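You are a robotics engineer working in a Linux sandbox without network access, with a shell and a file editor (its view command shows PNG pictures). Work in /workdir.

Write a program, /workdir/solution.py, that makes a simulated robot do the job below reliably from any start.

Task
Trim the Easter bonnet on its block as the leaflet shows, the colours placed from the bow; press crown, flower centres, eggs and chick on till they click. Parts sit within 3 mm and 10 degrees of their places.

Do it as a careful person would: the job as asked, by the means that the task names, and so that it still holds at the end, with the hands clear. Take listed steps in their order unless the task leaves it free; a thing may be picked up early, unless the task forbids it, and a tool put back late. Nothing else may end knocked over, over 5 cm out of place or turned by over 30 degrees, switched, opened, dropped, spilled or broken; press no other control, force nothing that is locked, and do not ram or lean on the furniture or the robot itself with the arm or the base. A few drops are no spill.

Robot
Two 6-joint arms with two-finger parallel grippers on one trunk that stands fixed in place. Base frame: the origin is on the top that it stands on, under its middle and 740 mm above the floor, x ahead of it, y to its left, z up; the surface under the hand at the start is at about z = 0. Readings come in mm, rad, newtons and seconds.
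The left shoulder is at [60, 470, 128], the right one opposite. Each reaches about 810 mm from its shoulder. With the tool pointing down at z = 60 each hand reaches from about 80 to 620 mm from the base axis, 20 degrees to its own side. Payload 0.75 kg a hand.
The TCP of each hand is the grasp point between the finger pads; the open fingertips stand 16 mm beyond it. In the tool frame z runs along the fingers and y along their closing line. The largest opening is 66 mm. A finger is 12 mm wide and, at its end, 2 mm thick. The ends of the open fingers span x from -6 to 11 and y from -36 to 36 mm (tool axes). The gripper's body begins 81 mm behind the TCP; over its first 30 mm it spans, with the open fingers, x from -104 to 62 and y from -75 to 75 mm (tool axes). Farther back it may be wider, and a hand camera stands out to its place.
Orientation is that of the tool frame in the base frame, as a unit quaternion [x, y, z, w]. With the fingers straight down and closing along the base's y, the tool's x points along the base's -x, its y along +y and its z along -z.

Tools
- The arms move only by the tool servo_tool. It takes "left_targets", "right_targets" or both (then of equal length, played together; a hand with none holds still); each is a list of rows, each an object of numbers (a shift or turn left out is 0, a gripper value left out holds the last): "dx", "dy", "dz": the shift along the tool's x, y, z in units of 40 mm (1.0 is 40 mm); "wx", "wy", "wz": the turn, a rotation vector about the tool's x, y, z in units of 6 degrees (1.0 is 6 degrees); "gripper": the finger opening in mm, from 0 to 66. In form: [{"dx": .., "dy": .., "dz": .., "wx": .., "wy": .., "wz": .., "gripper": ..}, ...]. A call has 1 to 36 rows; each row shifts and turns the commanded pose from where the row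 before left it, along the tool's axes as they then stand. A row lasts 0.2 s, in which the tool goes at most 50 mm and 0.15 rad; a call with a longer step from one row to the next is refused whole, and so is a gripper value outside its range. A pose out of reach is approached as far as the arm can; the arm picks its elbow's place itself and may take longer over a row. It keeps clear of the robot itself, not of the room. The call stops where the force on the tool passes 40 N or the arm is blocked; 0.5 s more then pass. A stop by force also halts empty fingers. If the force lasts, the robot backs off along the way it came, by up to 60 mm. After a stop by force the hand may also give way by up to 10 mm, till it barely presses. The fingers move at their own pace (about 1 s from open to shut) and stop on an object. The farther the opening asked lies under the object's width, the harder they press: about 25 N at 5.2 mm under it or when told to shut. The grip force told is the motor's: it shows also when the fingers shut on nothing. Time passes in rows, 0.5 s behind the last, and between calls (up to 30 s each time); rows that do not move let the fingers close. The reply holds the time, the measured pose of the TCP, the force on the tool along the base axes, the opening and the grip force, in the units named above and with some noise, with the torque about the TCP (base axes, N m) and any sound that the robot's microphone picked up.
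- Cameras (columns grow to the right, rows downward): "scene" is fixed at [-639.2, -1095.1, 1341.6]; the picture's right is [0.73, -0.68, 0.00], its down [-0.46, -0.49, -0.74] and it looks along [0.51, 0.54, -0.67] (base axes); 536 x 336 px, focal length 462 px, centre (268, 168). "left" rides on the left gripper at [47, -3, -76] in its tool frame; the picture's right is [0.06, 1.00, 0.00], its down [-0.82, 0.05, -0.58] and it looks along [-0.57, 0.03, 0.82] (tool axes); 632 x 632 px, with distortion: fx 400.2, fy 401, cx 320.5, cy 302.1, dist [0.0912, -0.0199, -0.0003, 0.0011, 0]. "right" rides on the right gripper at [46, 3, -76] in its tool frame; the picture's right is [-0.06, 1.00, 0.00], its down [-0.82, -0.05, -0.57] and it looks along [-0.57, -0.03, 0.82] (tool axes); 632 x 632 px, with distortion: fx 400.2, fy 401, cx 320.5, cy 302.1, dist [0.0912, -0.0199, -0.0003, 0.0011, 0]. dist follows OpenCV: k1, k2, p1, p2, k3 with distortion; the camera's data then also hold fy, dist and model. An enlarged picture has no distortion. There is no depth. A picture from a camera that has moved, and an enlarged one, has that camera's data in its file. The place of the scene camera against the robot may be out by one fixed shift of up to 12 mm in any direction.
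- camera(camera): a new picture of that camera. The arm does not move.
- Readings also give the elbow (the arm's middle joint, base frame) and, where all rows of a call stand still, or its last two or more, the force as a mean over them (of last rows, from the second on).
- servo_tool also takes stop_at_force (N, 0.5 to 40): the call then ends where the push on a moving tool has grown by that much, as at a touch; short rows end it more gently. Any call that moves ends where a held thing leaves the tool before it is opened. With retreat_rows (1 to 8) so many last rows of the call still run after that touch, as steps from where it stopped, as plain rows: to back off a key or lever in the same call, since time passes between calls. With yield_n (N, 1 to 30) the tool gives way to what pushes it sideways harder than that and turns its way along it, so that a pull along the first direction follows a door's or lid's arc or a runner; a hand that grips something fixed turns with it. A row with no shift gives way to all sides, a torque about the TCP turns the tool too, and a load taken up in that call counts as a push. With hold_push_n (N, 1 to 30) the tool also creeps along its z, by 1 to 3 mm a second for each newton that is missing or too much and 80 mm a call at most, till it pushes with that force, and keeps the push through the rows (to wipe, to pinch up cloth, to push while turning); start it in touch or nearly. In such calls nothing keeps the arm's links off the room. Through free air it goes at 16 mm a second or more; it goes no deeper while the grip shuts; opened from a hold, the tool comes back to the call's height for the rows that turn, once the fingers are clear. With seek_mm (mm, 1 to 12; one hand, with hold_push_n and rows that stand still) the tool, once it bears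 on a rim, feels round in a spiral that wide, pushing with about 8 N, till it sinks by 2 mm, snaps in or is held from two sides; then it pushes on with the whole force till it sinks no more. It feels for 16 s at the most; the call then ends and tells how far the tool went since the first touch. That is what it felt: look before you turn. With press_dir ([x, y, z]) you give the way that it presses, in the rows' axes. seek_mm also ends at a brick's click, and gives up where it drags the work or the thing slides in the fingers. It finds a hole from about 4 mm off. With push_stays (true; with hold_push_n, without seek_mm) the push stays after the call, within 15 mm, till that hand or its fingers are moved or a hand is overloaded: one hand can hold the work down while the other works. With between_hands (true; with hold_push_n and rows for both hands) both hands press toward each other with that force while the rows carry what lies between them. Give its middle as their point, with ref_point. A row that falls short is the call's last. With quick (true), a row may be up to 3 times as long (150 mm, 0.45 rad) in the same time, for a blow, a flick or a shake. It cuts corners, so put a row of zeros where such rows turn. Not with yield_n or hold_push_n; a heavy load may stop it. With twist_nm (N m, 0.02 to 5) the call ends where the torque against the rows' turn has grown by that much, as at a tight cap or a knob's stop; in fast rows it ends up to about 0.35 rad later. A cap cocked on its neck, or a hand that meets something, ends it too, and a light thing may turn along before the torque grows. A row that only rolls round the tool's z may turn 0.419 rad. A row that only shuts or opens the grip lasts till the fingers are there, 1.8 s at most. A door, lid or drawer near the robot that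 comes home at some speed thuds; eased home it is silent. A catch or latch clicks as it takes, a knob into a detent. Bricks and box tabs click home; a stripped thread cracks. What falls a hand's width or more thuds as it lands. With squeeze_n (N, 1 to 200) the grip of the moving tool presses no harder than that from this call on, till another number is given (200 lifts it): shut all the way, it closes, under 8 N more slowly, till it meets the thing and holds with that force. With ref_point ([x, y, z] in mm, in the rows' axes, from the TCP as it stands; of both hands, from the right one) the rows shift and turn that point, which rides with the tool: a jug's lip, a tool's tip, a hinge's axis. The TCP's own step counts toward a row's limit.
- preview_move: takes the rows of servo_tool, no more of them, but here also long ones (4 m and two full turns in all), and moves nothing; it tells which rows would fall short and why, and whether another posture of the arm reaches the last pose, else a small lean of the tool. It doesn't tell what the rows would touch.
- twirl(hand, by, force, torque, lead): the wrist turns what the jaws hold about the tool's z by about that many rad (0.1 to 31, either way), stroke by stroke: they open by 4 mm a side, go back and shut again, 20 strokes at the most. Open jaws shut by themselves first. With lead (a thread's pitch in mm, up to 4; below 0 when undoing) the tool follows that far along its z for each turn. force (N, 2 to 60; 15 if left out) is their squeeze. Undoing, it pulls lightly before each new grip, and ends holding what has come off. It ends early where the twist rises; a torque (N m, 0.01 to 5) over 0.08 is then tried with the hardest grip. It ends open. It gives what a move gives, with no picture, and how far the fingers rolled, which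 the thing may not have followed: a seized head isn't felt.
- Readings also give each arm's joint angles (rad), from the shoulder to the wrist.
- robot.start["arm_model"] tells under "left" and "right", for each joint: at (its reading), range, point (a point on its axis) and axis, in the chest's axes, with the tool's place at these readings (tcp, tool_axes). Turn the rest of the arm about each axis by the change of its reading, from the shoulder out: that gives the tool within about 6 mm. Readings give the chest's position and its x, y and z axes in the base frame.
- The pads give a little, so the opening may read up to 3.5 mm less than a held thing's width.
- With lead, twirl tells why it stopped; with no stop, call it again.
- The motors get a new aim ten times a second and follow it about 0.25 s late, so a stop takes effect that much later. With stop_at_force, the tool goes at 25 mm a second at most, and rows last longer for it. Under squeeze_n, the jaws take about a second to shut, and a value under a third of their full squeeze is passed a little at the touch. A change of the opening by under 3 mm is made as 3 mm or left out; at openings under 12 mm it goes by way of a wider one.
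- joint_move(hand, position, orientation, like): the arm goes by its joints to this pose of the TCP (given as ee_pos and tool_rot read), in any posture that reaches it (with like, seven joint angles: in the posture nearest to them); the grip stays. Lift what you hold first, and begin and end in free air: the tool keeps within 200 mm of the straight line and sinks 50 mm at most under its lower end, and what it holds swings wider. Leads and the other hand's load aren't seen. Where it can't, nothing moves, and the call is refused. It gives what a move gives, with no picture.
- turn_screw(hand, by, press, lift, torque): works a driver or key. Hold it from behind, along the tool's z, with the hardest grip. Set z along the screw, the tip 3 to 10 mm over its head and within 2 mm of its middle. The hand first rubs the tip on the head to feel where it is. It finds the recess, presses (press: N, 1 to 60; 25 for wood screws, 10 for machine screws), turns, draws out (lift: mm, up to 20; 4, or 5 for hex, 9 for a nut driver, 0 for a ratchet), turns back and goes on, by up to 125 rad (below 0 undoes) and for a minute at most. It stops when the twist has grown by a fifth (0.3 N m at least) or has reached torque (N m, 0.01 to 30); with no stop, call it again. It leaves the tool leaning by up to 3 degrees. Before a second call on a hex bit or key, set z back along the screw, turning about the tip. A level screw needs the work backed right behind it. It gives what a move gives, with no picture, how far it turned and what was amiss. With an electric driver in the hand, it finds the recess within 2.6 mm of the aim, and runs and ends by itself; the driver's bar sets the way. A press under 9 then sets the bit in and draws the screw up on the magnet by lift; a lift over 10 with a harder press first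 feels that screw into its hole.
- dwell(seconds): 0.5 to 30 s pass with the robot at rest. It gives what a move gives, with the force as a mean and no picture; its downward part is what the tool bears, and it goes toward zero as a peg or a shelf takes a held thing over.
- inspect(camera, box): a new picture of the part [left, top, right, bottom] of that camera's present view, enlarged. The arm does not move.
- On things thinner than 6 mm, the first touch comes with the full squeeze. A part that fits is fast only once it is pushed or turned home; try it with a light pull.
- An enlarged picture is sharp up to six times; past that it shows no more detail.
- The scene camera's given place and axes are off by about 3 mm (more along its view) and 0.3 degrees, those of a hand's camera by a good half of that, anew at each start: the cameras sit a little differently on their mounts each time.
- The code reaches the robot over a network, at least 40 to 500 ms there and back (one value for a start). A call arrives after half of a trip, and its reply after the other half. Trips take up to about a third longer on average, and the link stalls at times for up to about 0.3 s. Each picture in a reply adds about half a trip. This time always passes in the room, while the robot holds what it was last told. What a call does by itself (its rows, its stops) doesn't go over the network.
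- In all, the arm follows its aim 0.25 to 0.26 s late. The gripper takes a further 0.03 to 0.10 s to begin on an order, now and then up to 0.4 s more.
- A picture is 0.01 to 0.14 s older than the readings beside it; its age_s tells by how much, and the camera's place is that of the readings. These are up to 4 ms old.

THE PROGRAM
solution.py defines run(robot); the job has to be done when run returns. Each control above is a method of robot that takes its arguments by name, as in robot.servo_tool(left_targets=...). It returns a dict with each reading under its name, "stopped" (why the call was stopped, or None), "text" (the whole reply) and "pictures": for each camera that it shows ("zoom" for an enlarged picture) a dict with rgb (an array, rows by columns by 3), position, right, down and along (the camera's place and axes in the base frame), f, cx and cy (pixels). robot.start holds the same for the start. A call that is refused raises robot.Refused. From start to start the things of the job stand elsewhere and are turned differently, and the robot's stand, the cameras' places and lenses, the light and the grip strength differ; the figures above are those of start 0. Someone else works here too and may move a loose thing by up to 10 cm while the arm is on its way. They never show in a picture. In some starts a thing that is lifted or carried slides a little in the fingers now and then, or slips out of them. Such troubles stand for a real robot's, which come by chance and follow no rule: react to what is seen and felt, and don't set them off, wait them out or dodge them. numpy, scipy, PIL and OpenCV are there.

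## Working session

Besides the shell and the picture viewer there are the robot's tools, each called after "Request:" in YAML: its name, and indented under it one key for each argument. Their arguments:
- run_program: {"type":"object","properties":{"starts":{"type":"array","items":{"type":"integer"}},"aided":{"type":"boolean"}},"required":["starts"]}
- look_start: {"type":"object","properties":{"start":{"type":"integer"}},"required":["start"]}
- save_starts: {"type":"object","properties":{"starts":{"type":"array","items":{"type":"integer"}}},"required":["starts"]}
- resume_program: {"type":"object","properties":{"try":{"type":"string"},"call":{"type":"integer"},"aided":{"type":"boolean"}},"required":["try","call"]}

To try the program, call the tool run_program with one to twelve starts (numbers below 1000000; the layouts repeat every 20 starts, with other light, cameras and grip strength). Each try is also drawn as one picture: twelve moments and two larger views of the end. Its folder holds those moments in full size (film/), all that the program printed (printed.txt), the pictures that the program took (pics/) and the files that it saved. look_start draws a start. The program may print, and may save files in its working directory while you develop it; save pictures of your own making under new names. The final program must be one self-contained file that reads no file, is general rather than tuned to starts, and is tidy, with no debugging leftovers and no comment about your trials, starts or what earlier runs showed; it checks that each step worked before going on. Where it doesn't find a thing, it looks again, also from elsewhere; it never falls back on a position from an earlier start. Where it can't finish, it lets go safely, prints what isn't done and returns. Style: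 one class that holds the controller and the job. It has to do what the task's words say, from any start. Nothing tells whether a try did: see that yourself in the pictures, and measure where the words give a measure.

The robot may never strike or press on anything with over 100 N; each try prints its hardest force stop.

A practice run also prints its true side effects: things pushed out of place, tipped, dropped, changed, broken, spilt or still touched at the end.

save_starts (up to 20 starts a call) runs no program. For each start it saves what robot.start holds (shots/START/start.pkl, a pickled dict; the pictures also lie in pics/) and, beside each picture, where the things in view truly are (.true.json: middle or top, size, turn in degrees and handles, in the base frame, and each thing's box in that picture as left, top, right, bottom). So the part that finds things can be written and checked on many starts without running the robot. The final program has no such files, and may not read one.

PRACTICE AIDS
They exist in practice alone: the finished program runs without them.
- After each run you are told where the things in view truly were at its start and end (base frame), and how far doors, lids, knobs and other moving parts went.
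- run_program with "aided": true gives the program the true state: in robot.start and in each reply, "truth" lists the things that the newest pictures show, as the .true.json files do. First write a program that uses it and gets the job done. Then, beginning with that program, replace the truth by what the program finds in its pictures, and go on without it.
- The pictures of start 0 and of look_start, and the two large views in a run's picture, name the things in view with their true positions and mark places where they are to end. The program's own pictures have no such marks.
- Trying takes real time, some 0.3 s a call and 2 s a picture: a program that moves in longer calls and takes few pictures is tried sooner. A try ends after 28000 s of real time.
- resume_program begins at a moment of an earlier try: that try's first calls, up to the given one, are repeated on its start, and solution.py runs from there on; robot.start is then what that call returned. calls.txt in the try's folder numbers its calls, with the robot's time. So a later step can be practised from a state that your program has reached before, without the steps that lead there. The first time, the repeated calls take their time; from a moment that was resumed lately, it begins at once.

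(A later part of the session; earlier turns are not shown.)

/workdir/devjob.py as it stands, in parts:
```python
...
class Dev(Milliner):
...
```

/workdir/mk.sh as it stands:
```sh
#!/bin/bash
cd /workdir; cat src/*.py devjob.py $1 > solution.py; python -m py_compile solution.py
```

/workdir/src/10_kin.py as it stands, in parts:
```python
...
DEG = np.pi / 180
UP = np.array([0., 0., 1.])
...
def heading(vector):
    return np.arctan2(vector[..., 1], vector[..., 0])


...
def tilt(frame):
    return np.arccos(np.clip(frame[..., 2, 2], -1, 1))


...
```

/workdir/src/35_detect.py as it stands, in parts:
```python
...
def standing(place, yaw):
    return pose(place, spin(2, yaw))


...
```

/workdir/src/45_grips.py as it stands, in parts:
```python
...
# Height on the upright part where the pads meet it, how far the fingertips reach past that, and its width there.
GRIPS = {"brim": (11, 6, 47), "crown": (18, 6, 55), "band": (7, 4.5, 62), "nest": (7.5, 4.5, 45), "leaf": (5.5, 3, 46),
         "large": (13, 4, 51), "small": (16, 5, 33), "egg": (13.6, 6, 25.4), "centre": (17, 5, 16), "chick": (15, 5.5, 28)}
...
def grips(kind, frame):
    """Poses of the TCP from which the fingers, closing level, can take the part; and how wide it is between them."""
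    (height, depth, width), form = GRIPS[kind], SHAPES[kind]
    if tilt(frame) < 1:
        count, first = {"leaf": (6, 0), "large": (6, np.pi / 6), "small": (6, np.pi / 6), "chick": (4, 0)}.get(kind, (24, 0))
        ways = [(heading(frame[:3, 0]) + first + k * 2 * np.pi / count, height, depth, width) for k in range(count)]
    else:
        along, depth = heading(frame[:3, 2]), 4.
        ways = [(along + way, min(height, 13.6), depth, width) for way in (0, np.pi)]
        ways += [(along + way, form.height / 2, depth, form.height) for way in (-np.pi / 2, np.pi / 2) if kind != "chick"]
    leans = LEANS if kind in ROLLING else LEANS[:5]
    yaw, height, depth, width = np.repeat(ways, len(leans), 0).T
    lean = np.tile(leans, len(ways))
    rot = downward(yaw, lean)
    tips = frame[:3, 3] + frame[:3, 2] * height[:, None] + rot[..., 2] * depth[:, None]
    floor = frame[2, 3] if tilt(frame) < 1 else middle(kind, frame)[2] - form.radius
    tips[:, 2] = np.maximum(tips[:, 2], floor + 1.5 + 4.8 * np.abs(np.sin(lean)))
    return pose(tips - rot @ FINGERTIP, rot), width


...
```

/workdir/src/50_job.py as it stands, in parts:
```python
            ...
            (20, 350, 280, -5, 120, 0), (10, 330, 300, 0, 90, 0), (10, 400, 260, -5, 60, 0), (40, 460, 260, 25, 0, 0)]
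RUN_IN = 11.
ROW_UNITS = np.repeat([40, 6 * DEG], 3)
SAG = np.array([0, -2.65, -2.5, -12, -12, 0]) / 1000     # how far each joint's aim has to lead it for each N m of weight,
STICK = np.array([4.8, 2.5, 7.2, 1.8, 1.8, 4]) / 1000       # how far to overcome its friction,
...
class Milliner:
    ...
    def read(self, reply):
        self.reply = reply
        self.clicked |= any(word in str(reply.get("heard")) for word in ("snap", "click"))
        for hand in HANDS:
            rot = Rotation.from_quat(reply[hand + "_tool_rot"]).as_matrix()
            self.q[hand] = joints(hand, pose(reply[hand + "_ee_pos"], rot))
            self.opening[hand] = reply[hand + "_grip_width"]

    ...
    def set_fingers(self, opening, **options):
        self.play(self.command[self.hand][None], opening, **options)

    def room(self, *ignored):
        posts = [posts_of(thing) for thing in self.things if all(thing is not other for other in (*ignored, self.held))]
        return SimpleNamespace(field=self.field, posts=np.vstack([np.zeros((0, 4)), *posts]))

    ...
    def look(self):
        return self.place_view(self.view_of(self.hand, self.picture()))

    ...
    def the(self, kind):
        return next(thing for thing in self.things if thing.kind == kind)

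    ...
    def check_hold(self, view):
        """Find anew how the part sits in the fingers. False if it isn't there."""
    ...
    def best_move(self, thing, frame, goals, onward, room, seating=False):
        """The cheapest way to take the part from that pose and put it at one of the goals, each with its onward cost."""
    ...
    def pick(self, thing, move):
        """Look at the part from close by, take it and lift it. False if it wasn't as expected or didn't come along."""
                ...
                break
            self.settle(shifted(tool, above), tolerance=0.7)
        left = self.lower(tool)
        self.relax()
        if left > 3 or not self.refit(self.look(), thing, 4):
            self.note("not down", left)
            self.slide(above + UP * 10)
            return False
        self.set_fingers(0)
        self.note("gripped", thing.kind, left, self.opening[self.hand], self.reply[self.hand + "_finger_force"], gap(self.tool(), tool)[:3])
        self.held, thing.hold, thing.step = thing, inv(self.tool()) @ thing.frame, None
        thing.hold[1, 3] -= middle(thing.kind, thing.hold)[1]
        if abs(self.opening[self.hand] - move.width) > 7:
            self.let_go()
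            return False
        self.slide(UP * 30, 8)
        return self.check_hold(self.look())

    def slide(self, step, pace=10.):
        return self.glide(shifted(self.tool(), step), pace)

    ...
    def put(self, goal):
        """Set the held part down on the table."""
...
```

```bash
cd /workdir; cat src/30_vision.py
```

```text
# ---------------------------------------------------------------- pictures

TABLE_RGB = np.array([106., 122., 133.])
# Stretches of log(red / green) and log(blue / green), counted from the table's, that each colour covers.
HUES = {"table": (-0.03, 0.02, 0.03, -0.03), "white": (0.14, -0.12, 0.2, -0.2), "blue": (-0.2, 0.15, -0.36, 0.23),
        "purple": (0.28, 0.36, 0.48, 0.72), "lilac": (0.25, 0.1, 0.36, 0.29), "pink": (0.42, 0., 0.68, 0.07),
        "red": (0.95, 0.15, 1.25, 0.35), "orange": (0.66, -0.58, 0.8, -0.92), "brown": (0.37, -0.24, 0.5, -0.42),
        "wood": (0.36, -0.42, 0.5, -0.62), "straw": (0.23, -0.43, 0.29, -0.7), "gold": (0.3, -0.92, 0.32, -1.3),
        "green": (-0.1, -0.34, -0.5, -0.59), "lime": (-0.28, -0.56, -0.47, -0.7)}
LABEL = {name: k for k, name in enumerate([*HUES, "dark"])}
AKIN = {"green": ["lime"], "lime": ["green"], "wood": ["brown"], "brown": ["wood"]}
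FRINGE = {"straw": ["white"], "gold": ["straw"], "wood": ["straw"], "orange": ["brown", "red"]}    # what rims and shaded sides look like


def hue_table():
    grid = np.stack(np.meshgrid(*[np.arange(-160, 160) / 100] * 2, indexing="ij"), -1)
    away = []
    for ends in HUES.values():
        start, span = np.array(ends[:2]), np.subtract(ends[2:], ends[:2])
        away.append(norm(grid - start - np.clip((grid - start) @ span / (span @ span), 0, 1)[..., None] * span))
    return np.argmin(away, 0).astype(np.uint8)


HUE_TABLE = hue_table()


def table_colour(pictures):
    """The table's colour in one camera's pictures: the most common bluish tint between the picture's top and the fingers."""
    pixels = np.vstack([cv2.blur(p["rgb"], (5, 5))[:200:4, ::4].reshape(-1, 3) for p in pictures]).astype(float)
    pixels = pixels[pixels.mean(1) > 0.6 * np.median(pixels.mean(1))]
    blue = np.log((pixels[:, 2] + 8) / (pixels[:, 0] + 8))
    return np.median(pixels[np.abs(blue - np.percentile(blue, 80)) < 0.08], 0)


def given_frame(picture):
    left, _, right = np.linalg.svd(np.array([picture["right"], picture["down"], picture["along"]], float).T)
    return pose(picture["position"], left @ right)


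def make_view(picture, table):
    rgb = cv2.GaussianBlur(picture["rgb"].astype(np.float32), (0, 0), 0.7) * np.float32(TABLE_RGB / table)
    log = np.log(cv2.GaussianBlur(rgb, (0, 0), 0.7) + 8) - np.float32(np.log(TABLE_RGB + 8))
    red, blue = log[..., 0] - log[..., 1], log[..., 2] - log[..., 1]
    label = HUE_TABLE[np.clip(red * 100 + 160.5, 0, 319).astype(int), np.clip(blue * 100 + 160.5, 0, 319).astype(int)]
    label[(label <= LABEL["white"]) & (log.mean(2) < -0.8)] = LABEL["dark"]
    return SimpleNamespace(rgb=rgb, label=label, frame=given_frame(picture), size=np.array(label.shape[::-1]),
                           focal=np.array([picture["f"], picture.get("fy", picture["f"])]),
                           centre=np.array([picture["cx"], picture["cy"]]) - 0.5,
                           dist=np.array(picture.get("dist", np.zeros(5)), float))


def project(view, points):
    local = (points - view.frame[:3, 3]) @ view.frame[:3, :3]
    x, y = np.moveaxis(local[..., :2] / np.maximum(local[..., 2:], 1.), -1, 0)
    k1, k2, p1, p2 = view.dist[:4]
    r2 = np.minimum(x * x + y * y, 2.)
    gain = 1 + k1 * r2 + k2 * r2 * r2
    return np.stack([x * gain + 2 * p1 * x * y + p2 * (r2 + 2 * x * x),
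                     y * gain + 2 * p2 * x * y + p1 * (r2 + 2 * y * y)], -1) * view.focal + view.centre


def at_height(view, pixel, z):
    """Where the ray through a pixel meets the level z; None if it doesn't."""
    matrix = np.array([[view.focal[0], 0, view.centre[0]], [0, view.focal[1], view.centre[1]], [0, 0, 1]])
    ray = view.frame[:3, :3] @ np.r_[cv2.undistortPoints(np.array([[pixel]], float), matrix, view.dist)[0, 0], 1]
    return view.frame[:3, 3] + ray * (z - view.frame[2, 3]) / ray[2] if ray[2] < -0.2 * norm(ray) else None


def labels_at(view, pixels):
    """Colour labels at the pixels; what lies off the picture counts as dark, like the fingers."""
    index = np.rint(pixels).astype(int)
    inside = ((index >= 0) & (index < view.size)).all(-1)
    index = np.where(inside[..., None], index, 0)
    return np.where(inside, view.label[index[..., 1], index[..., 0]], LABEL["dark"])


def is_colour(labels, colour, fringe=False):
    names = [colour, *AKIN.get(colour, []), *(FRINGE.get(colour, []) if fringe else [])]
    return np.isin(np.arange(len(LABEL)), [LABEL[name] for name in names])[labels]


def outline(view, solids, frame):
    """Points of the part, with their picture normals, along the outline that convex solids have together."""
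    points, normals, pixels, polygons = [], [], [], []
    for solid in solids:
        flat = project(view, carry(frame, solid))
        hull = cv2.convexHull(flat.astype(np.float32), returnPoints=False)[:, 0]
        after = np.roll(hull, -1)
        side = flat[after] - flat[hull]
        length = norm(side) + 1e-9
        ends = np.r_[0, np.cumsum(length)]
        count = int(np.clip(ends[-1] / 3, 8, 240))
        walked = (np.arange(count) + 0.5) * ends[-1] / count
        k = np.searchsorted(ends, walked) - 1
        share = ((walked - ends[k]) / length[k])[:, None]
        points.append(solid[hull[k]] * (1 - share) + solid[after[k]] * share)
        pixels.append(flat[hull[k]] + side[k] * share)
        normals.append(side[k, ::-1] * [1, -1] / length[k, None])
        polygons.append(np.rint(np.clip(flat[hull], -4000, 4000) * 16).astype(np.int32))
    points, normals, pixels = np.vstack(points), np.vstack(normals), np.vstack(pixels)
    covered = np.zeros(view.label.shape, np.uint8)
    for polygon in polygons:
        cv2.fillConvexPoly(covered, polygon, 1, shift=4)
    beyond = np.clip(np.rint(pixels + 2 * normals), 0, view.size - 1).astype(int)
    free = covered[beyond[:, 1], beyond[:, 0]] == 0
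    return points[free], normals[free]


def facing(view, ring, frame):
    points, faces = ring
    sight = carry(inv(frame), view.frame[None, :3, 3]) - points
    return np.sum(sight * faces, 1) > 0.3 * norm(sight)


def find_edges(view, points, normals, reach, colour):
    """Look along each normal for an edge: one that leaves the colour (or a "darker" thing), else the sharpest.

    Returns the pixels found, where one was found, and where the picture was clear enough to tell."""
    start = project(view, points)
    step = max(0.5, reach / 12)
    offsets = np.arange(-np.ceil(reach / step) - 6, np.ceil(reach / step) + 7) * step
    line = start[:, None] + normals[:, None] * offsets[:, None]
    profile = cv2.remap(view.rgb, *np.moveaxis(np.float32(line), -1, 0), cv2.INTER_LINEAR, borderMode=cv2.BORDER_REPLICATE)
    slope = norm(profile[:, 2:] - profile[:, :-2]) / (2 * step)
    before, peak, after = slope[:, 4:-6], slope[:, 5:-5], slope[:, 6:-4]
    score = np.minimum(peak, 12 + peak / 4) * ((peak >= before) & (peak > after) & (peak > 2.5))
    score = score / (1 + (offsets[6:-6] / reach) ** 2)
    labels = labels_at(view, line)
    dark = labels == LABEL["dark"]
    hidden = dark[:, 11:-1] & dark[:, 12:] | dark[:, :-12] & dark[:, 1:-11]
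    hidden &= colour != "dark"
    if colour in ("dark", "darker"):
        score = score * ((profile[:, 7:-5] - profile[:, 5:-7]).sum(-1) > 0)
    elif colour:
        own = is_colour(labels, colour, True).astype(float)
        inner = (own[:, :-12] + own[:, 2:-10] + own[:, 4:-8]) / 3
        outer = (own[:, 8:-4] + own[:, 10:-2] + own[:, 12:]) / 3
        score = score * np.minimum(1, 1.5 * inner) * (1 - 0.85 * outer)
    rows, best = np.arange(len(start)), score.argmax(1)
    before, peak, after = before[rows, best], peak[rows, best], after[rows, best]
    offset = offsets[6:-6][best] + step * np.clip((before - after) / np.minimum(2 * (before - 2 * peak + after), -1e-6), -1, 1)
    found = (score[rows, best] > 0.6) & ~hidden[rows, best]
    return start + normals * offset[:, None], found, found | ~hidden[:, hidden.shape[1] // 2]


def match_edges(view, form, colour, frame, reach):
    """Rows of [point of the part, picture normal, pixel found, is of the outline], and the outline's clear length."""
    rows, clear = [np.zeros((0, 8))], 0
    for tint, solids in form.solids.items():
        points, normals = outline(view, solids, frame)
        if len(points) and (tint is None or reach <= 8):
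            pixels, found, seen = find_edges(view, carry(frame, points), normals, reach, tint or colour)
            rows.append(np.c_[points, normals, pixels, np.full(len(points), tint is None)][found])
            clear += seen.sum() * (tint is None)
    scale = view.focal[0] / norm(frame[:3, 3] - view.frame[:3, 3])
    for ring in form.creases if reach <= 4 else ():
        flat = project(view, carry(frame, ring[0]))
        along = np.roll(flat, -1, 0) - np.roll(flat, 1, 0)
        keep = facing(view, ring, frame)
        keep &= np.arange(len(keep)) % max(1, int(5 / np.mean(norm(along)) + 0.5)) == 0
        if keep.any() and scale > 1.5:
            normals = along[keep, ::-1] * [1, -1] / (norm(along[keep])[:, None] + 1e-9)
            pixels, found, _ = find_edges(view, carry(frame, ring[0][keep]), normals, min(reach, 0.8 * scale), None)
            rows.append(np.c_[ring[0][keep], normals, pixels, np.zeros(keep.sum())][found])
    return np.vstack(rows), clear


def misfit(view, rows, frame):
    """How far the matched edges lie off the part's, and how that changes with a nudge of the part."""
    points = carry(frame, rows[:, :3])
    across = np.sum(project(view, points + np.vstack([np.zeros(3), np.eye(3) / 100])[:, None]) * rows[:, 3:5], -1)
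    pull = (across[1:] - across[0]).T * 100
    return np.sum(rows[:, 5:7] * rows[:, 3:5], 1) - across[0], np.c_[pull, np.cross(points - frame[:3, 3], pull)]


def fit(views, form, colour, frame, slack, reaches=(8, 4, 2.5, 2)):
    """Lay the part's edges on those of the pictures, letting its pose give by about slack (three shifts, three turns).

    Returns its pose, the information on that, the share of the clear outline that fits, and how many points do."""
    prior, firmness = frame, np.diag(1 / np.square(slack))
    for reach in reaches:
        matches = [match_edges(view, form, colour, frame, reach) for view in views]
        for width in (reach / 2, reach / 4, reach / 5):
            information, pull, good = np.zeros((6, 6)), firmness @ gap(prior, frame), 0
            for view, (rows, _) in zip(views, matches):
                error, slope = misfit(view, rows, frame)
                weight = min(1, 50 / (len(rows) + 1)) / (width ** 2 + error ** 2) * width ** 2 / (width ** 2 + error ** 2)
                information += slope.T @ (slope * weight[:, None])
                pull += slope.T @ (error * weight)
                good += np.sum((np.abs(error) < 1.) * rows[:, 7])
            frame = nudged(frame, np.linalg.solve(information + firmness, pull))
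    return SimpleNamespace(frame=frame, information=information, points=good,
                           share=good / (sum(clear for _, clear in matches) + 3))


def search(view, form, colour, stances, around):
    """Slide the part's silhouette over the picture, by up to around mm from each of these poses (all at one spot).

    Returns (agreement from -1 to 1, pose) for each of them, the best first."""
    middle = carry(stances[0], np.array([[0, 0, form.height / 2]]))[0]
    sight = middle - view.frame[:3, 3]
    grain = max(form.radius, form.height / 2) / 20
    axes = np.linalg.qr(np.c_[sight, view.frame[:3, :2]])[0]
    axes = (axes * np.sign(axes[:, 0] @ sight))[:, [1, 2, 0]]
    half, margin = 30, int(around / grain) + 1
    lens = SimpleNamespace(frame=pose(view.frame[:3, 3], axes), focal=norm(sight) / grain, centre=half, dist=np.zeros(5))
    steps = np.arange(-half - margin, half + margin + 1) * grain
    labels = labels_at(view, project(view, middle + steps[:, None] * axes[:, 0] + steps[:, None, None] * axes[:, 1]))
    clear = np.float32(labels != LABEL["dark"])
    own = np.float32(is_colour(labels, colour))
    exact = np.float32(labels == LABEL[colour])
    results = []
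    for stance in stances:
        body = np.zeros((2 * half + 1,) * 2, np.uint8)
        for solid in form.solids[None]:
            hull = cv2.convexHull(np.float32(project(lens, carry(stance, solid))))
            cv2.fillConvexPoly(body, np.int32(hull * 16), 1, shift=4)
        body = cv2.erode(body, np.ones((2, 2)), anchor=(0, 0)) & cv2.erode(body, np.ones((2, 2)), anchor=(1, 1))
        rim = np.float32(cv2.dilate(body, np.ones((7, 7))) - body)
        body = np.float32(body)
        overlap = lambda image, mask: cv2.matchTemplate(image, mask / mask.sum(), cv2.TM_CCORR)
        score = overlap(own * 0.8 + exact * 0.2 + (1 - clear) * 0.55, body) - 0.5 * overlap(own + (1 - clear) * 0.3, rim)
        for ring in form.marks:
            mark = np.zeros_like(body)
            dots = np.rint(project(lens, carry(stance, ring[0][facing(view, ring, stance)]))).astype(int)
            mark[dots[:, 1], dots[:, 0]] = 1
            if len(dots):
                score += 0.3 * overlap(clear - own, mark)
        row, column = np.unravel_index(score.argmax(), score.shape)
        ray = sight + ((column - margin) * axes[:, 0] + (row - margin) * axes[:, 1]) * grain
        results.append((float(score.max()), shifted(stance, ray * sight[2] / ray[2] - sight)))
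    return sorted(results, key=lambda result: -result[0])
```

```bash
cd /workdir; cat src/35_detect.py; ls; ls runs | tail -8
```

```text
# ---------------------------------------------------------------- finding things

COUNT = {("block", "wood"): 1, ("brim", "straw"): 1, ("crown", "straw"): 1, ("band", "lilac"): 1, ("nest", "brown"): 1,
         ("leaf", "green"): 3, ("large", "pink"): 1, ("large", "lilac"): 1, ("large", "purple"): 1,
         ("small", "purple"): 1, ("small", "white"): 1, ("small", "pink"): 1, ("centre", "gold"): 3,
         ("chick", "gold"): 1, ("egg", "blue"): 1, ("egg", "orange"): 1, ("egg", "lime"): 1}
ROLLING = ("egg", "centre", "chick")
WORK_AREA = (np.array([150., 100.]), 800.)


def middle(kind, frame):
    return frame[..., :3, 3] + frame[..., :3, 2] * SHAPES[kind].height / 2


def standing(place, yaw):
    return pose(place, spin(2, yaw))


def lying(kind, place, yaw):
    """The part on its side with its middle over the place and its top toward the heading yaw; the chick lies face down."""
    form, rot = SHAPES[kind], spin(2, yaw) @ spin(1, np.pi / 2)
    return pose(place + UP * form.radius - rot[..., 2] * form.height / 2, rot)


def stances(kind, place):
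    """The ways in which the part may rest at that place."""
    period = SHAPES[kind].period if kind != "brim" else 0
    upright = [standing(place, yaw) for yaw in (np.arange(6) * period / 6 if period else [0.])]
    return upright + [lying(kind, place, yaw) for yaw in np.arange(16 * (kind in ROLLING)) * np.pi / 8]


def silhouette(view, form, frame):
    mask = np.zeros(view.label.shape, np.uint8)
    for solid in form.solids[None]:
        hull = cv2.convexHull(np.float32(np.clip(project(view, carry(frame, solid)), -4000, 4000)))
        cv2.fillConvexPoly(mask, np.int32(hull * 16), 1, shift=4)
    return mask


def hide(view, form, frame, margin=2):
    """Mark what this shape covers in the picture as not to be seen."""
    if (frame[:3, 3] - view.frame[:3, 3]) @ view.frame[:3, 2] > form.radius / 2:
        view.label[cv2.dilate(silhouette(view, form, frame), np.ones((2 * margin + 1,) * 2)) > 0] = LABEL["dark"]


def bow_heading(view, frame):
    """Heading of the red bow on a brim that lies at that pose; None if the picture doesn't show it."""
    angle = np.arange(360) * DEG
    arcs = np.stack([circle(radius, 5, 360) for radius in range(80, 92, 2)])
    red = np.mean(labels_at(view, project(view, carry(frame, arcs))) == LABEL["red"], 0)
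    if red.sum() < 3:
        return None
    return heading(frame[:3, 0]) + np.angle(red @ np.exp(1j * angle))


def brim_turn(views, frame):
    """How far the brim is turned from that pose, by where the pictures show its bow and its pins."""
    turns, score = np.arange(-60, 61) * DEG / 3, 0
    pins = [lathe([(1.2, z) for z in range(4, 18, 3)], 4, pin[:12, :2].mean(0)) for pin in SHAPES["brim"].solids["darker"]]
    bow = np.array([[83.2 + x, y, 6] for x in (-2, 0, 2) for y in range(-9, 10, 2)])
    for view in views:
        for points, colour in ((np.vstack(pins[::2]), "brown"), (np.vstack(pins[1::2]), "green"), (bow, "red")):
            labels = labels_at(view, project(view, carry(frame @ pose(rot=spin(2, turns)), points)))
            score = score + np.sum(is_colour(labels, colour) + 0.3 * (labels == LABEL["dark"]), 1)
    return turns[np.argmax(np.convolve(score, [1, 2, 3, 2, 1], "same") - 100 * np.abs(turns))]


def judge(view, sort, found):
    """Add how much of the fitted part shows, has its colour, and has bare table around it; and one figure for all that."""
    form = SHAPES[sort[0]]
    labels = view.label[silhouette(view, form, found.frame) > 0]
    clear = labels != LABEL["dark"]
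    points, normals = outline(view, form.solids[None], found.frame)
    around = labels_at(view, project(view, carry(found.frame, points)) + 4 * normals)
    found.sort, found.view, found.area = sort, view, clear.sum()
    found.shown = np.mean(labels_at(view, project(view, carry(found.frame, points)) - 3 * normals) != LABEL["dark"])
    found.filled = is_colour(labels, sort[1], True).sum() / (clear.sum() + 1)
    found.bare = np.sum(around == LABEL["table"]) / (np.sum(around != LABEL["dark"]) + 1)
    found.quality = found.share * found.filled
    return found


def slack_of(kind, frame):
    """How far the pose of a resting part is free to differ from the one assumed."""
    return np.r_[20, 20, 6 if kind in ROLLING else 1, [0.15 if tilt(frame) > 0.1 else 0.01] * 2, 0.3]


def examine(view, sort, place, around, doubt=0.):
    """The best fit of this sort of part within about around mm of the place. Doubt (0 to 1) is that in the camera's pose."""
    kind, colour = sort
    form = SHAPES[kind]
    ranked = search(view, form, colour, stances(kind, place), around)
    best = None
    for score, frame in ranked[:3 if kind in ROLLING else 1]:
        if score < max(0.45, ranked[0][0] - 0.12):
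            break
        slack = slack_of(kind, frame) + doubt * np.array([0, 0, 30, 0.08, 0.08, 0])
        size = form.radius * view.focal[0] / norm(frame[:3, 3] - view.frame[:3, 3])
        coarse = [size * 0.3 * doubt + 8, size * 0.15 * doubt + 8] if doubt > 0.5 else []
        found = fit([view], form, colour, frame, slack, [*coarse, max(4, size / 8), 4, 2.5, 2])
        if kind == "brim" and (bow := bow_heading(view, found.frame)) is not None:
            frame = found.frame @ standing(np.zeros(3), bow - heading(found.frame[:3, 0]))
            found = fit([view], form, colour, frame, slack, (5, 3, 2, 2))
            found.bow = True
        judge(view, sort, found)
        found.quality += 0.5 * (score - ranked[0][0])
        if best is None or found.quality > best.quality:
            best = found
    return best


def spot(view, sorts, doubt=0., near=None):
    """All parts of these sorts that the picture shows on the table (within a (centre, radius), if given)."""
    results, bare = [], cv2.integral(np.uint8(view.label == LABEL["table"]))
    for colour in dict.fromkeys(sort[1] for sort in sorts):
        mask = np.uint8(view.label == LABEL[colour] if colour == "lime" else is_colour(view.label, colour))
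        for _ in range(3):
            mask = cv2.morphologyEx(cv2.morphologyEx(mask, cv2.MORPH_CLOSE, np.ones((3, 3))), cv2.MORPH_OPEN, np.ones((3, 3)))
            count, blobs, stats, centres = cv2.connectedComponentsWithStats(mask)
            for k in range(1, count):
                left, top = np.maximum(stats[k, :2] - stats[k, 2:4].max(), 0)
                right, bottom = np.minimum(stats[k, :2] + stats[k, 2:4] + stats[k, 2:4].max(), view.size)
                on_table = bare[bottom, right] - bare[top, right] - bare[bottom, left] + bare[top, left] > stats[k, 4] / 2
                fits = []
                for sort in (sort for sort in sorts if sort[1] == colour and stats[k, 4] > 30 and on_table):
                    form = SHAPES[sort[0]]
                    place = at_height(view, centres[k], min(form.radius, form.height / 2))
                    if place is None or norm(place[:2] - (near or WORK_AREA)[0][:2]) > (near or WORK_AREA)[1]:
                        continue
                    distance = norm(place - view.frame[:3, 3])
                    fill = stats[k, 4] * (distance / view.focal[0]) ** 2 / (np.pi * form.radius ** 2)
                    if distance < 650 and view.frame[2, 3] > 0.45 * distance and 0.2 < fill < 5:
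                        fits.append(examine(view, sort, np.r_[place[:2], 0], form.radius * 1.2, doubt))
                best = max(filter(None, fits), key=lambda found: found.quality, default=None)
                if best and best.quality > 0.35 and best.shown > 0.3:
                    results.append(best)
                    mask[cv2.dilate(silhouette(view, SHAPES[best.sort[0]], best.frame), np.ones((5, 5))) > 0] = 0
                else:
                    mask[blobs == k] = 0
    return results


def coloured(view, sort, frame):
    """The share of the part's silhouette that has its colour; None if the picture shows less than half of it."""
    form = SHAPES[sort[0]]
    points = np.vstack(form.solids[None])[::7]
    points = carry(frame, points if sort[0] == "band" else points * 0.75 + np.array([0, 0, points[:, 2].mean()]) * 0.25)
    labels = labels_at(view, project(view, points))
    clear = (labels != LABEL["dark"]) & ((points - view.frame[:3, 3]) @ view.frame[:3, 2] > 20)
    return np.mean(is_colour(labels[clear], sort[1], True)) if clear.mean() > 0.5 else None


def apart(one, other):
    return norm(middle(one.sort[0], one.frame) - middle(other.sort[0], other.frame))


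def clash(one, other):
    """Whether these two can't both be where they seem to be."""
    sizes = sorted(SHAPES[found.sort[0]].radius for found in (one, other))
    nested = (one.sort[0] in ROLLING) != (other.sort[0] in ROLLING) and one.sort[1] != other.sort[1]
    return apart(one, other) < 0.7 * sum(sizes) and not nested


def gather(sightings, views, known=()):
    """Merge what several pictures show into things, and keep the best attested ones that are not among the known."""
    groups = []
    for found in sorted(sightings, key=lambda found: -found.quality * found.points ** 0.3):
        alike = [group for group in groups if group[0].sort == found.sort and clash(group[0], found)]
        alike[0].append(found) if alike else groups.append([found])
    candidates = []
    for group in groups:
        sort, form, shown = group[0].sort, SHAPES[group[0].sort[0]], [found.view for found in group[:5]]
        trials = [fit(shown, form, sort[1], found.frame, slack_of(sort[0], found.frame), (5, 3, 2))
                  for found in group[:3 if sort[0] in ROLLING else 1]]
        best = max(trials, key=lambda trial: trial.share)
        shares = [share for view in views if (share := coloured(view, sort, best.frame)) is not None]
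        if shares and np.median(shares) > 0.5:
            score = np.mean(shares) * np.sqrt(len(group)) * np.mean([found.quality for found in group[:3]]) * best.share
            candidates.append(SimpleNamespace(sort=sort, kind=sort[0], frame=best.frame, score=score))
    things = list(known)
    for thing in sorted(candidates, key=lambda thing: -thing.score):
        wanted = sum(other.sort == thing.sort for other in things) < COUNT[thing.sort]
        if wanted and thing.score > 0.2 and not any(clash(thing, other) for other in things):
            things.append(thing)
    return things[len(known):]


# ---------------------------------------------------------------- calibration
# An arm's errors: six joint offsets, the sag of three joints, and nudges of its stand and of its hand.

ERROR_SPREAD = np.r_[0.02, 0.02, 0.02, 0.05, 0.04, 0.06, 0.002, 0.002, 0.01, [6.] * 3, [0.008] * 3, 0.3, 0.3, 0.5, [0.004] * 3]


def gravity(hand, q):
    """Roughly the torque of the arm's weight on each joint, in N m."""
    tool, axes, points = links(hand, q)
    masses = [(7.8, 3, points[..., 1, :] * 0.35 + points[..., 2, :] * 0.65),
              (7.4, 3, points[..., 2, :] * 0.45 + points[..., 3, :] * 0.55),
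              (8.8, 5, points[..., 3, :] + 80 * tool[..., :3, 2])]
    torque = np.zeros(q.shape)
    for (weight, _, centre), last in zip(masses, (2, 3, 5)):
        moment = np.cross(centre[..., None, :] - points, [0, 0, -weight / 1000])
        torque[..., :last] += np.sum(moment * axes, -1)[..., :last]
    return torque


def joint_error(hand, q, errors):
    return errors[:6] + gravity(hand, q) * [0, errors[6], errors[7], errors[8], errors[8], 0]


def stand(hand, errors):
    return nudged(pose(SHOULDER[hand]), errors[9:15]) @ pose(-SHOULDER[hand])


def flange(errors):
    return nudged(pose(FINGERTIP), errors[15:]) @ pose(-FINGERTIP)


def true_tool(hand, q, errors):
    return stand(hand, errors) @ links(hand, q + joint_error(hand, q, errors))[0] @ flange(errors)


def true_joints(hand, tool, errors):
    """The joint readings at which the TCP truly has that pose."""
    q = joints(hand, inv(stand(hand, errors)) @ tool @ inv(flange(errors)))
    return q - joint_error(hand, q, errors)


def mount_by_fingers(views, mount, opening):
    """The camera's pose on the tool, put right by where the fingers are in all of these pictures."""
    view = SimpleNamespace(**{**vars(views[0]), "frame": mount, "rgb": np.median([view.rgb for view in views], 0)})
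    return inv(fit([view], fingers(opening), "dark", pose(), [3, 3, 3, 0.001, 0.001, 0.001], (24, 12, 6, 3, 2)).frame) @ mount


def calibrate(sightings, mounts, errors):
    """Both arms' errors, from fits of things that stand on the table and that several pictures show."""
    marks, index = [], []
    for found in sightings:
        near = [k for k, mark in enumerate(marks) if mark.sort == found.sort
                and (COUNT[mark.sort] == 1 or norm(mark.frame[:2, 3] - found.frame[:2, 3]) < 35)]
        index.append(near[0] if near else len(marks))
        marks += [] if near else [found]
    index = np.array(index)
    local = np.array([inv(found.view.frame) @ found.frame for found in sightings])
    q = np.array([found.view.q for found in sightings])
    left = np.array([found.view.hand == "left" for found in sightings])
    period = np.array([np.pi / 3 * (SHAPES[found.sort[0]].period == np.pi / 3) for found in sightings])
    roots = []
    for found, turns in zip(sightings, period):
        floor = np.diag(np.square([0.25, 0.25, 0.25, 0.002, 0.002, 0.005 if turns else 10.]))
        axes = np.kron(np.eye(2), found.view.frame[:3, :3])
        firm = axes.T @ found.information @ inv(np.eye(6) + floor @ found.information) @ axes
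        values, vectors = np.linalg.eigh((firm + firm.T) / 2)
        roots.append(np.sqrt(np.maximum(values, 0))[:, None] * vectors.T)
    roots, size = np.array(roots), len(ERROR_SPREAD)

    def residuals(x):
        cameras = np.zeros_like(local)
        for hand, mine, own in zip(HANDS, (left, ~left), x[:2 * size].reshape(2, -1) * ERROR_SPREAD):
            cameras[mine] = true_tool(hand, q[mine], own) @ mounts[hand]
        frames, mark = cameras @ local, x[2 * size:].reshape(-1, 3)[index]
        off = np.c_[frames[:, :2, 3] - mark[:, :2], frames[:, 2, 3], -frames[:, 1, 2], frames[:, 0, 2],
                    wrap(heading(frames[:, :3, 0]) - mark[:, 2] / 50, np.pi / 3) * (period > 0)]
        return (roots @ (off.reshape(-1, 2, 3) @ cameras[:, :3, :3]).reshape(-1, 6, 1))[..., 0]

    x = np.r_[np.concatenate([errors[hand] / ERROR_SPREAD for hand in HANDS]),
              np.ravel([[*mark.frame[:2, 3], 50 * heading(mark.frame[:3, 0])] for mark in marks])]
    prior = np.r_[np.ones(2 * size), np.zeros(3 * len(marks))]
    for width in (100, 30, 10, 5, 3, 3, 3, 3):
        now = residuals(x)
        weight = 1 / np.sqrt(1 + np.sum(now ** 2, 1, keepdims=True) / width ** 2)
        slope = np.array([((residuals(x + step) - now) * weight).ravel() for step in np.eye(len(x)) * 1e-4]) * 1e4
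        x = x - np.linalg.solve(slope @ slope.T + np.diag(prior + 1e-4), slope @ (now * weight).ravel() + prior * x)
    return dict(zip(HANDS, x[:2 * size].reshape(2, -1) * ERROR_SPREAD)), norm(residuals(x))


__pycache__
dev.py
devjob.py
exp
mk.sh
mont.py
pics
rs.sh
runs
shots
solution.py
src
start0
tmp
026_start2
026_start23
027_start2
027_start23
028_start2
029_start1
030_start1
031_start1
```

```bash
cd /workdir; tail -60 runs/031_start1/printed.txt | cut -c1-220; ls runs/031_start1/*.jpg | tr '\n' ' '; cat mont.py
```

```text
[145 301s l] hold 0.6 0.7 [ 0.02  0.02 -0.01 -0.    0.   -0.  ] 60.5
[145 301s l] bonnet 0.95 139.0 [-0.2  -0.06 -0.12  0.02 -0.03  0.03] 40.5
[147 304s l] settled 0 [-0.32 -0.26 -0.77]
[150 308s l] entered 0.05 [0.16 0.59 0.05] [1.0, -2.6, 2.9]
[153 312s l] lowered 0.15 [ 0.32  0.55  0.15 -1.02 -0.5  -0.01] [1.2, -0.6, 8.9]
[157 318s l] bonnet 0.91 92.0 [-0.38  0.62  0.    0.11  0.06 -0.02] 40.5
[157 318s l] seat band 0.61 0.47 [-0.22 -0.58 -0.31  0.06  0.23  1.64]
[157 318s l] seated True False
[157 318s l] checkpoint 
[157 318s l] move (('leaf', 'green'), 80) 7.19 True 23.0 [ 233.43 -133.45    0.  ]
[159 323s l] refit leaf [0.66 0.65] [ 0.31  0.99  0.87  0.01 -0.01 -0.  ] 1.0
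[163 332s l] settled 2 [ 0.66 -0.21  0.39]
[164 332s l] refit leaf [0.52 0.52] [ 0.   -0.01 -0.15  0.01 -0.    0.  ] 1.0
[170 338s l] refit leaf [0.28 0.28] [ 0.29  0.07  0.14  0.01 -0.   -0.01] 0.96
[170 338s l] not down 1.06
[171 340s l] move (('leaf', 'green'), 80) 7.18 True 23.0 [ 233.73 -132.47    0.72]
[173 341s l] refit leaf [0.65 0.64] [-0.2   0.32  0.12 -0.   -0.   -0.  ] 1.0
[175 345s l] settled 0 [-0.34 -0.08  0.5 ]
[176 345s l] refit leaf [0.49 0.51] [ 0.02  0.04 -0.08  0.    0.    0.  ] 1.0
[182 351s l] refit leaf [0.34 0.35] [0.18 0.19 0.12 0.01 0.   0.  ] 0.96
[182 351s l] not down 0.72
[183 353s l] move (('leaf', 'green'), 80) 7.19 True 23.0 [ 233.55 -132.1     0.76]
[185 355s l] refit leaf [0.64 0.65] [-0.11  0.12 -0.02 -0.   -0.    0.01] 1.0
[189 363s l] settled 2 [ 0.17  0.29 -1.19]
[190 363s l] refit leaf [0.58 0.58] [0.04 0.16 0.26 0.   0.   0.  ] 1.0
[195 368s l] refit leaf [0.36 0.36] [-0.27  0.07 -0.16  0.01  0.   -0.  ] 0.95
[195 368s l] not down 0.38
[196 371s l] move (('leaf', 'green'), 80) 7.14 True 23.0 [ 233.49 -131.82    1.  ]
[198 372s l] refit leaf [0.66 0.67] [-0.6  -0.28 -0.36 -0.   -0.    0.01] 1.0
[203 383s l] settled 3 [-0.12 -0.22  0.15]
[204 383s l] refit leaf [0.54 0.53] [ 0.02  0.14  0.08  0.    0.   -0.  ] 1.0
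[208 387s l] refit leaf [0.41 0.4 ] [-0.04 -0.41  0.11  0.   -0.01 -0.02] 0.9
[209 389s l] gripped leaf 0.26 24.5 28.2 [-1.18  0.46 -1.35]
[212 395s l] move (('leaf', 'green'), 80) 7.41 True 23.0 [ 231.74 -132.31    0.83]
[214 396s l] refit leaf [0.07 0.78] [ 2.03 15.13 -0.7  -0.01  0.    0.29] 0.97
[214 396s l] move (('leaf', 'green'), 80) 5.66 True 12.0 [ 233.77 -117.18    0.13]
[216 399s l] refit leaf [0.78 0.79] [-0.24  0.48  0.9   0.01  0.01 -0.  ] 1.0
[222 412s l] settled 4 [-0.29  0.42 -0.07]
[223 412s l] refit leaf [0.67 0.66] [ 0.02  0.14 -0.17  0.    0.   -0.  ] 1.0
[229 419s l] refit leaf [0.48 0.5 ] [-0.    0.57  0.24 -0.01 -0.    0.  ] 0.9
[230 420s l] gripped leaf 0.24 24.1 29.8 [ 0.25  0.31 -1.05]
[233 426s l] move (('leaf', 'green'), 80) 5.37 True 12.0 [ 233.72 -115.94    1.09]
[235 428s l] refit leaf [0.03 0.92] [-0.6  22.99 -0.19  0.01 -0.   -0.44] 0.86
[235 428s l] move (('leaf', 'green'), 80) 5.07 True 12.0 [233.12 -92.96   0.91]
[237 430s l] refit leaf [0.87 0.88] [ 0.4  -0.19  0.22  0.    0.   -0.  ] 1.0
[243 444s l] settled 4 [-0.06  0.07 -0.53]
[244 444s l] refit leaf [0.8 0.8] [-0.14  0.07 -0.09  0.   -0.    0.  ] 1.0
[249 449s l] refit leaf [0.67 0.71] [ 0.52  0.07  0.04 -0.01  0.    0.  ] 0.92
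[250 451s l] gripped leaf -1.52 27.3 21.4 [ 1.15  0.   -1.73]
Traceback (most recent call last):
  File "solution.py", line 1493, in run
    if not any(t.step==step for t in m.things): m.trim(step);m.save()
                                                ~~~~~~^^^^^^
  File "solution.py", line 1451, in trim
    raise RuntimeError("tries")
RuntimeError: tries
runs/031_start1/d_102.jpg runs/031_start1/d_107.jpg runs/031_start1/d_110.jpg runs/031_start1/d_112.jpg runs/031_start1/d_115.jpg runs/031_start1/d_127.jpg runs/031_start1/d_129.jpg runs/031_start1/d_133.jpg runs/031_start1/d_137.jpg runs/031_start1/d_140.jpg runs/031_start1/d_142.jpg runs/031_start1/d_145.jpg runs/031_start1/d_157.jpg runs/031_start1/d_159.jpg runs/031_start1/d_164.jpg runs/031_start1/d_170.jpg runs/031_start1/d_173.jpg runs/031_start1/d_176.jpg runs/031_start1/d_182.jpg runs/031_start1/d_185.jpg runs/031_start1/d_190.jpg runs/031_start1/d_195.jpg runs/031_start1/d_198.jpg runs/031_start1/d_204.jpg runs/031_start1/d_208.jpg runs/031_start1/d_214.jpg runs/031_start1/d_216.jpg runs/031_start1/d_223.jpg runs/031_start1/d_229.jpg runs/031_start1/d_235.jpg runs/031_start1/d_237.jpg runs/031_start1/d_244.jpg runs/031_start1/d_249.jpg runs/031_start1/d_97.jpg import sys,cv2,numpy as np,glob
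# usage: mont.py cols scale files...
cols=int(sys.argv[1]); sc=float(sys.argv[2]); fs=sys.argv[3:]
ims=[]
for f in fs:
    im=cv2.imread(f); im=cv2.resize(im,None,fx=sc,fy=sc,interpolation=cv2.INTER_CUBIC if sc>1 else cv2.INTER_AREA)
    cv2.putText(im,f.split('/')[-1][:-4],(4,16),0,0.5,(0,0,255),1,cv2.LINE_AA); ims.append(im)
H=max(i.shape[0] for i in ims);W=max(i.shape[1] for i in ims)
rows=(len(ims)+cols-1)//cols
M=np.zeros((rows*H,cols*W,3),np.uint8)
for k,i in enumerate(ims): M[k//cols*H:k//cols*H+i.shape[0],k%cols*W:k%cols*W+i.shape[1]]=i
cv2.imwrite('/workdir/tmp/m.png',M)
```

```bash
cd /workdir; python mont.py 2 1 runs/031_start1/d_244.jpg runs/031_start1/d_249.jpg; ls runs/031_start1/ runs/031_start1/film | grep -v '^[dv]_' | head -30
```

```text
runs/031_start1/:
calls.txt
ck_127.pkl
ck_157.pkl
film
film.png
pics
printed.txt
solution.py

runs/031_start1/film:
00_130s.png
01_152s.png
02_175s.png
03_197s.png
04_222s.png
05_251s.png
06_280s.png
07_314s.png
08_350s.png
09_389s.png
10_433s.png
11_456s.png
```

View /workdir/tmp/m.png

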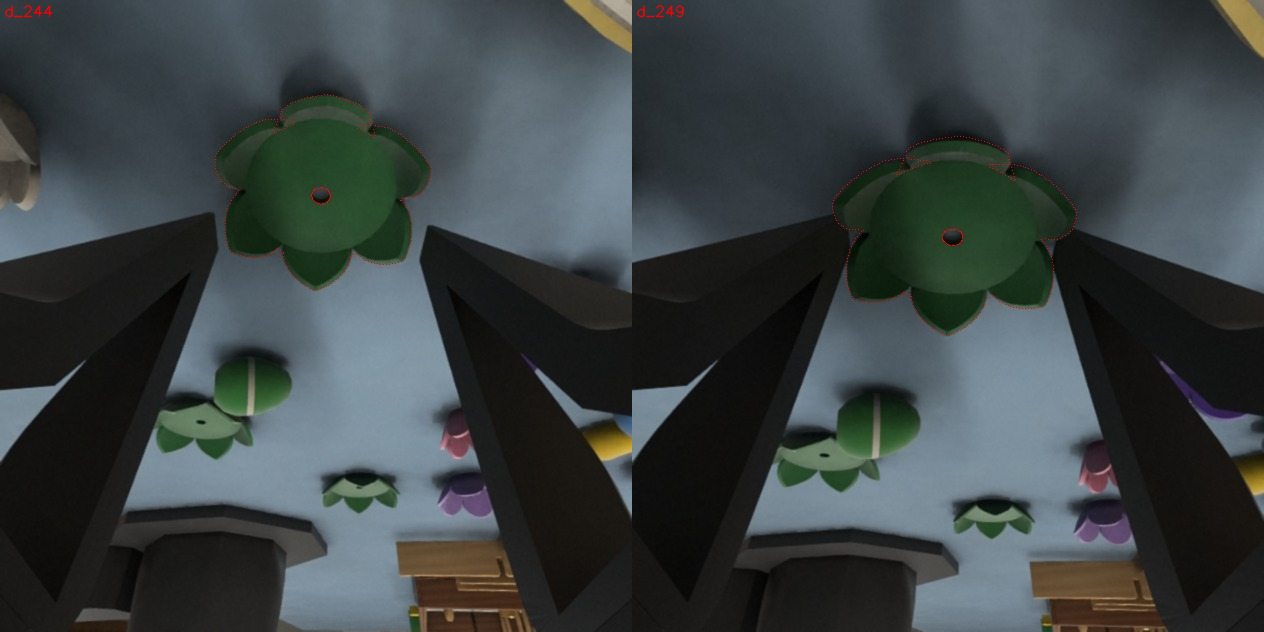

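```bash
cd /workdir; python - <<'E'
import re
s=open('src/45_grips.py').read()
s=s.replace('"leaf": (5.5, 3, 46)','"leaf": (10, 5, 60)').replace('{"leaf": (6, 0),','{"leaf": (6, np.pi / 6),')
open('src/45_grips.py','w').write(s)
s=open('src/50_job.py').read()
s=s.replace("        self.set_fingers(0)\n","        self.set_fingers(0, squeeze_n=SQUEEZE.get(thing.kind, 200))\n")
s=s.replace('RUN_IN = 11.\n','RUN_IN = 11.\nSQUEEZE = {"leaf": 8, "large": 8, "small": 8}\n')
open('src/50_job.py','w').write(s)
E
cat > exp/e21.py <<'E'
def run(robot):
    global LEANS
    m=Dev(robot,'/workdir/runs/031_start1/ck_157.pkl')
    for t in m.things: print(t.sort,t.frame[:3,3],round(tilt(t.frame)/DEG))
    LEANS=LEANS[:1]
    leaves=[t for t in m.things if t.kind=='leaf' and abs(t.frame[0,3]-233)>10]
    tests=[(leaves[0],8),(leaves[0],16),(m.the('large'),8),(m.the('large'),16),(m.the('small'),8),(m.the('small'),16),(m.the('small'),200),(m.the('large'),200),(leaves[0],200)]
    for t,sq in tests:
        SQUEEZE[t.kind]=sq
        mv=m.best_move(t,t.frame,t.frame[None],0,m.room(t))
        print('TEST',t.sort,sq,mv.cost)
        if mv.cost>100: continue
        ok=m.pick(t,mv)
        if m.held:
            m.slide(UP*40,20);m.slide(-UP*40,20);m.check_hold(m.look())
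            print(m.put(standing(t.frame[:3,3]*[1,1,0],heading(t.frame[:3,0]))))
E
./mk.sh exp/e21.py
```

```text
(no output)
```

Request:
resume_program:
  try: "031_start1"
  call: 157
  aided: true

```text
start 1: the program ran to its end; ended at 578 s after 189 calls; force stops 0; side effects: hat leaves is still touched; picture: runs/032_start1/film.png
truly, at the start (base frame, mm): wooden hat block middle [333.0, 22.0, 34.0], turned -109.0 degrees; bonnet brim middle [273.0, 273.0, 13.0], turned 158.0 degrees; lilac hatband middle [484.0, 201.0, 7.0], turned 101.0 degrees; yarn nest middle [496.0, 314.0, 7.0], turned 171.0 degrees; felt leaf ring middle [232.0, -133.0, 6.0], turned -94.0 degrees; large pink flower middle [404.0, -320.0, 9.0], turned -6.0 degrees; small purple flower middle [444.0, -392.0, 9.0], turned 35.0 degrees; felt leaf ring middle [215.0, -341.0, 6.0], turned -99.0 degrees; large lilac flower middle [292.0, -342.0, 9.0], turned 165.0 degrees; small white flower middle [154.0, -62.0, 9.0], turned -121.0 degrees; felt leaf ring middle [141.0, -223.0, 6.0], turned 149.0 degrees; large purple flower middle [307.0, -158.0, 9.0], turned -5.0 degrees; small pink flower middle [283.0, -244.0, 9.0], turned -179.0 degrees; bonnet crown middle [480.0, 63.0, 26.0], turned -98.0 degrees; felt chick middle [480.0, 393.0, 12.0], turned 7.0 degrees; flower centre middle [419.0, 244.0, 8.0], turned -168.0 degrees
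truly, at the end (base frame, mm): bonnet brim middle [333.0, 22.0, 53.0], turned 92.0 degrees; lilac hatband middle [333.0, 22.0, 50.0], turned 98.0 degrees; yarn nest middle [496.0, 314.0, 7.0], turned 171.0 degrees; felt leaf ring middle [232.0, -133.0, 6.0], turned -94.0 degrees; large pink flower middle [404.0, -320.0, 9.0], turned -6.0 degrees; small purple flower middle [444.0, -392.0, 9.0], turned 35.0 degrees; felt leaf ring middle [215.0, -341.0, 6.0], turned -99.0 degrees; large lilac flower middle [301.0, -337.0, 9.0], turned 165.0 degrees; small white flower middle [152.0, -51.0, 9.0], turned -120.0 degrees; felt leaf ring middle [134.0, -220.0, 25.0], turned 136.0 degrees; large purple flower middle [307.0, -158.0, 9.0], turned -5.0 degrees; small pink flower middle [283.0, -244.0, 9.0], turned -179.0 degrees; bonnet crown middle [333.0, 22.0, 70.0], turned -98.0 degrees; felt chick middle [480.0, 393.0, 12.0], turned 7.0 degrees; flower centre middle [419.0, 244.0, 8.0], turned -168.0 degrees; blue felt egg middle [357.0, -219.0, 12.0], turned 133.0 degrees
.5 [0.1  0.31 0.43]
[271 481s r] hold 0.95 0.97 [ 0.75 -0.13 -0.06  0.   -0.    0.  ] 32.2
[274 484s r] hold 0.97 0.97 [-0.04  0.02  0.09  0.   -0.    0.  ] 32.2
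[276 486s r] hold 0.96 0.97 [ 0.02 -0.03 -0.03  0.    0.    0.  ] 32.2
[278 489s r] put 5.76 [ 0.18  2.65  5.7   0.01 -0.   -0.  ]
[282 494s r] refit small [0.94 0.94] [-0.93  0.6  -5.35 -0.01  0.   -0.  ] 1.0
True
TEST ('small', 'white') 200 1.0464037163191082
[284 496s r] refit small [0.94 0.93] [-0.23 -0.1  -0.08 -0.   -0.   -0.  ] 1.0
[287 502s r] settled 1 [ 0.21 -0.11 -1.62]
[288 502s r] refit small [0.96 0.96] [ 0.26 -0.2  -0.01 -0.    0.    0.01] 1.0
[291 505s r] refit small [0.96 0.96] [-0.05  0.11  0.08 -0.   -0.   -0.  ] 1.0
[292 506s r] gripped small -0.36 31.8 33.3 [-0.41  1.56 -0.64]
[294 508s r] hold 0.97 0.97 [ 0.25  0.   -0.08 -0.   -0.   -0.  ] 31.8
[297 511s r] hold 0.95 0.97 [ 0.03  0.03 -0.1  -0.   -0.   -0.  ] 31.8
[299 513s r] hold 0.95 0.97 [-0.04  0.02  0.07 -0.   -0.    0.  ] 31.8
[304 519s r] put 0.47 [-0.52  3.61  0.37  0.02 -0.    0.  ]
[308 524s r] refit small [0.93 0.93] [-0.25  0.61 -0.21 -0.01  0.    0.01] 1.0
True
TEST ('large', 'lilac') 200 1.421788044978684
[310 530s r] refit large [0.95 0.94] [-0.22 -0.36  0.09 -0.    0.    0.  ] 1.0
[312 534s r] settled 0 [ 0.55  0.28 -0.76]
[313 534s r] refit large [0.91 0.91] [-0.06 -0.02  0.03  0.    0.    0.  ] 1.0
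[317 538s r] refit large [0.88 0.88] [-0.03  0.25 -0.17 -0.    0.    0.  ] 1.0
[318 540s r] gripped large 0.42 49.7 32.8 [-0.72  0.57  0.69]
[320 542s r] hold 0.9 0.98 [-0.36 -0.05 -0.46 -0.   -0.   -0.  ] 49.7
[323 545s r] hold 0.91 0.98 [-0.    0.01 -0.01 -0.   -0.    0.  ] 49.7
[325 547s r] hold 0.89 0.98 [ 0.   -0.01 -0.02  0.    0.    0.  ] 49.7
[329 552s r] put 0.63 [ 3.07  2.16  0.59  0.01 -0.01  0.  ]
[333 557s r] refit large [0.93 0.94] [-0.4   0.16 -0.12 -0.01  0.01  0.  ] 1.0
True
TEST ('leaf', 'green') 200 1.5469746546333862
[335 561s r] refit leaf [0.07 0.95] [-8.27  4.71 -0.08 -0.   -0.   -0.23] 1.0
[338 568s r] settled 1 [0.25 0.23 0.17]
[339 568s r] refit leaf [0.88 0.88] [-0.06 -0.27  0.15  0.    0.01 -0.  ] 1.0
[342 572s r] refit leaf [0.85 0.85] [ 0.13  0.09  0.06  0.   -0.    0.  ] 0.99
[343 573s r] gripped leaf -0.18 31.8 21.8 [ 0.26  0.89 -0.15]
  [346] TEXT ['stopped in row 5 (right hand): the held thing left the tool; the commanded pose is now the measured one'] []
[346 578s r] stopped stopped in row 5 (right hand): the held thing left the tool; the commanded pose is now the measured one
```

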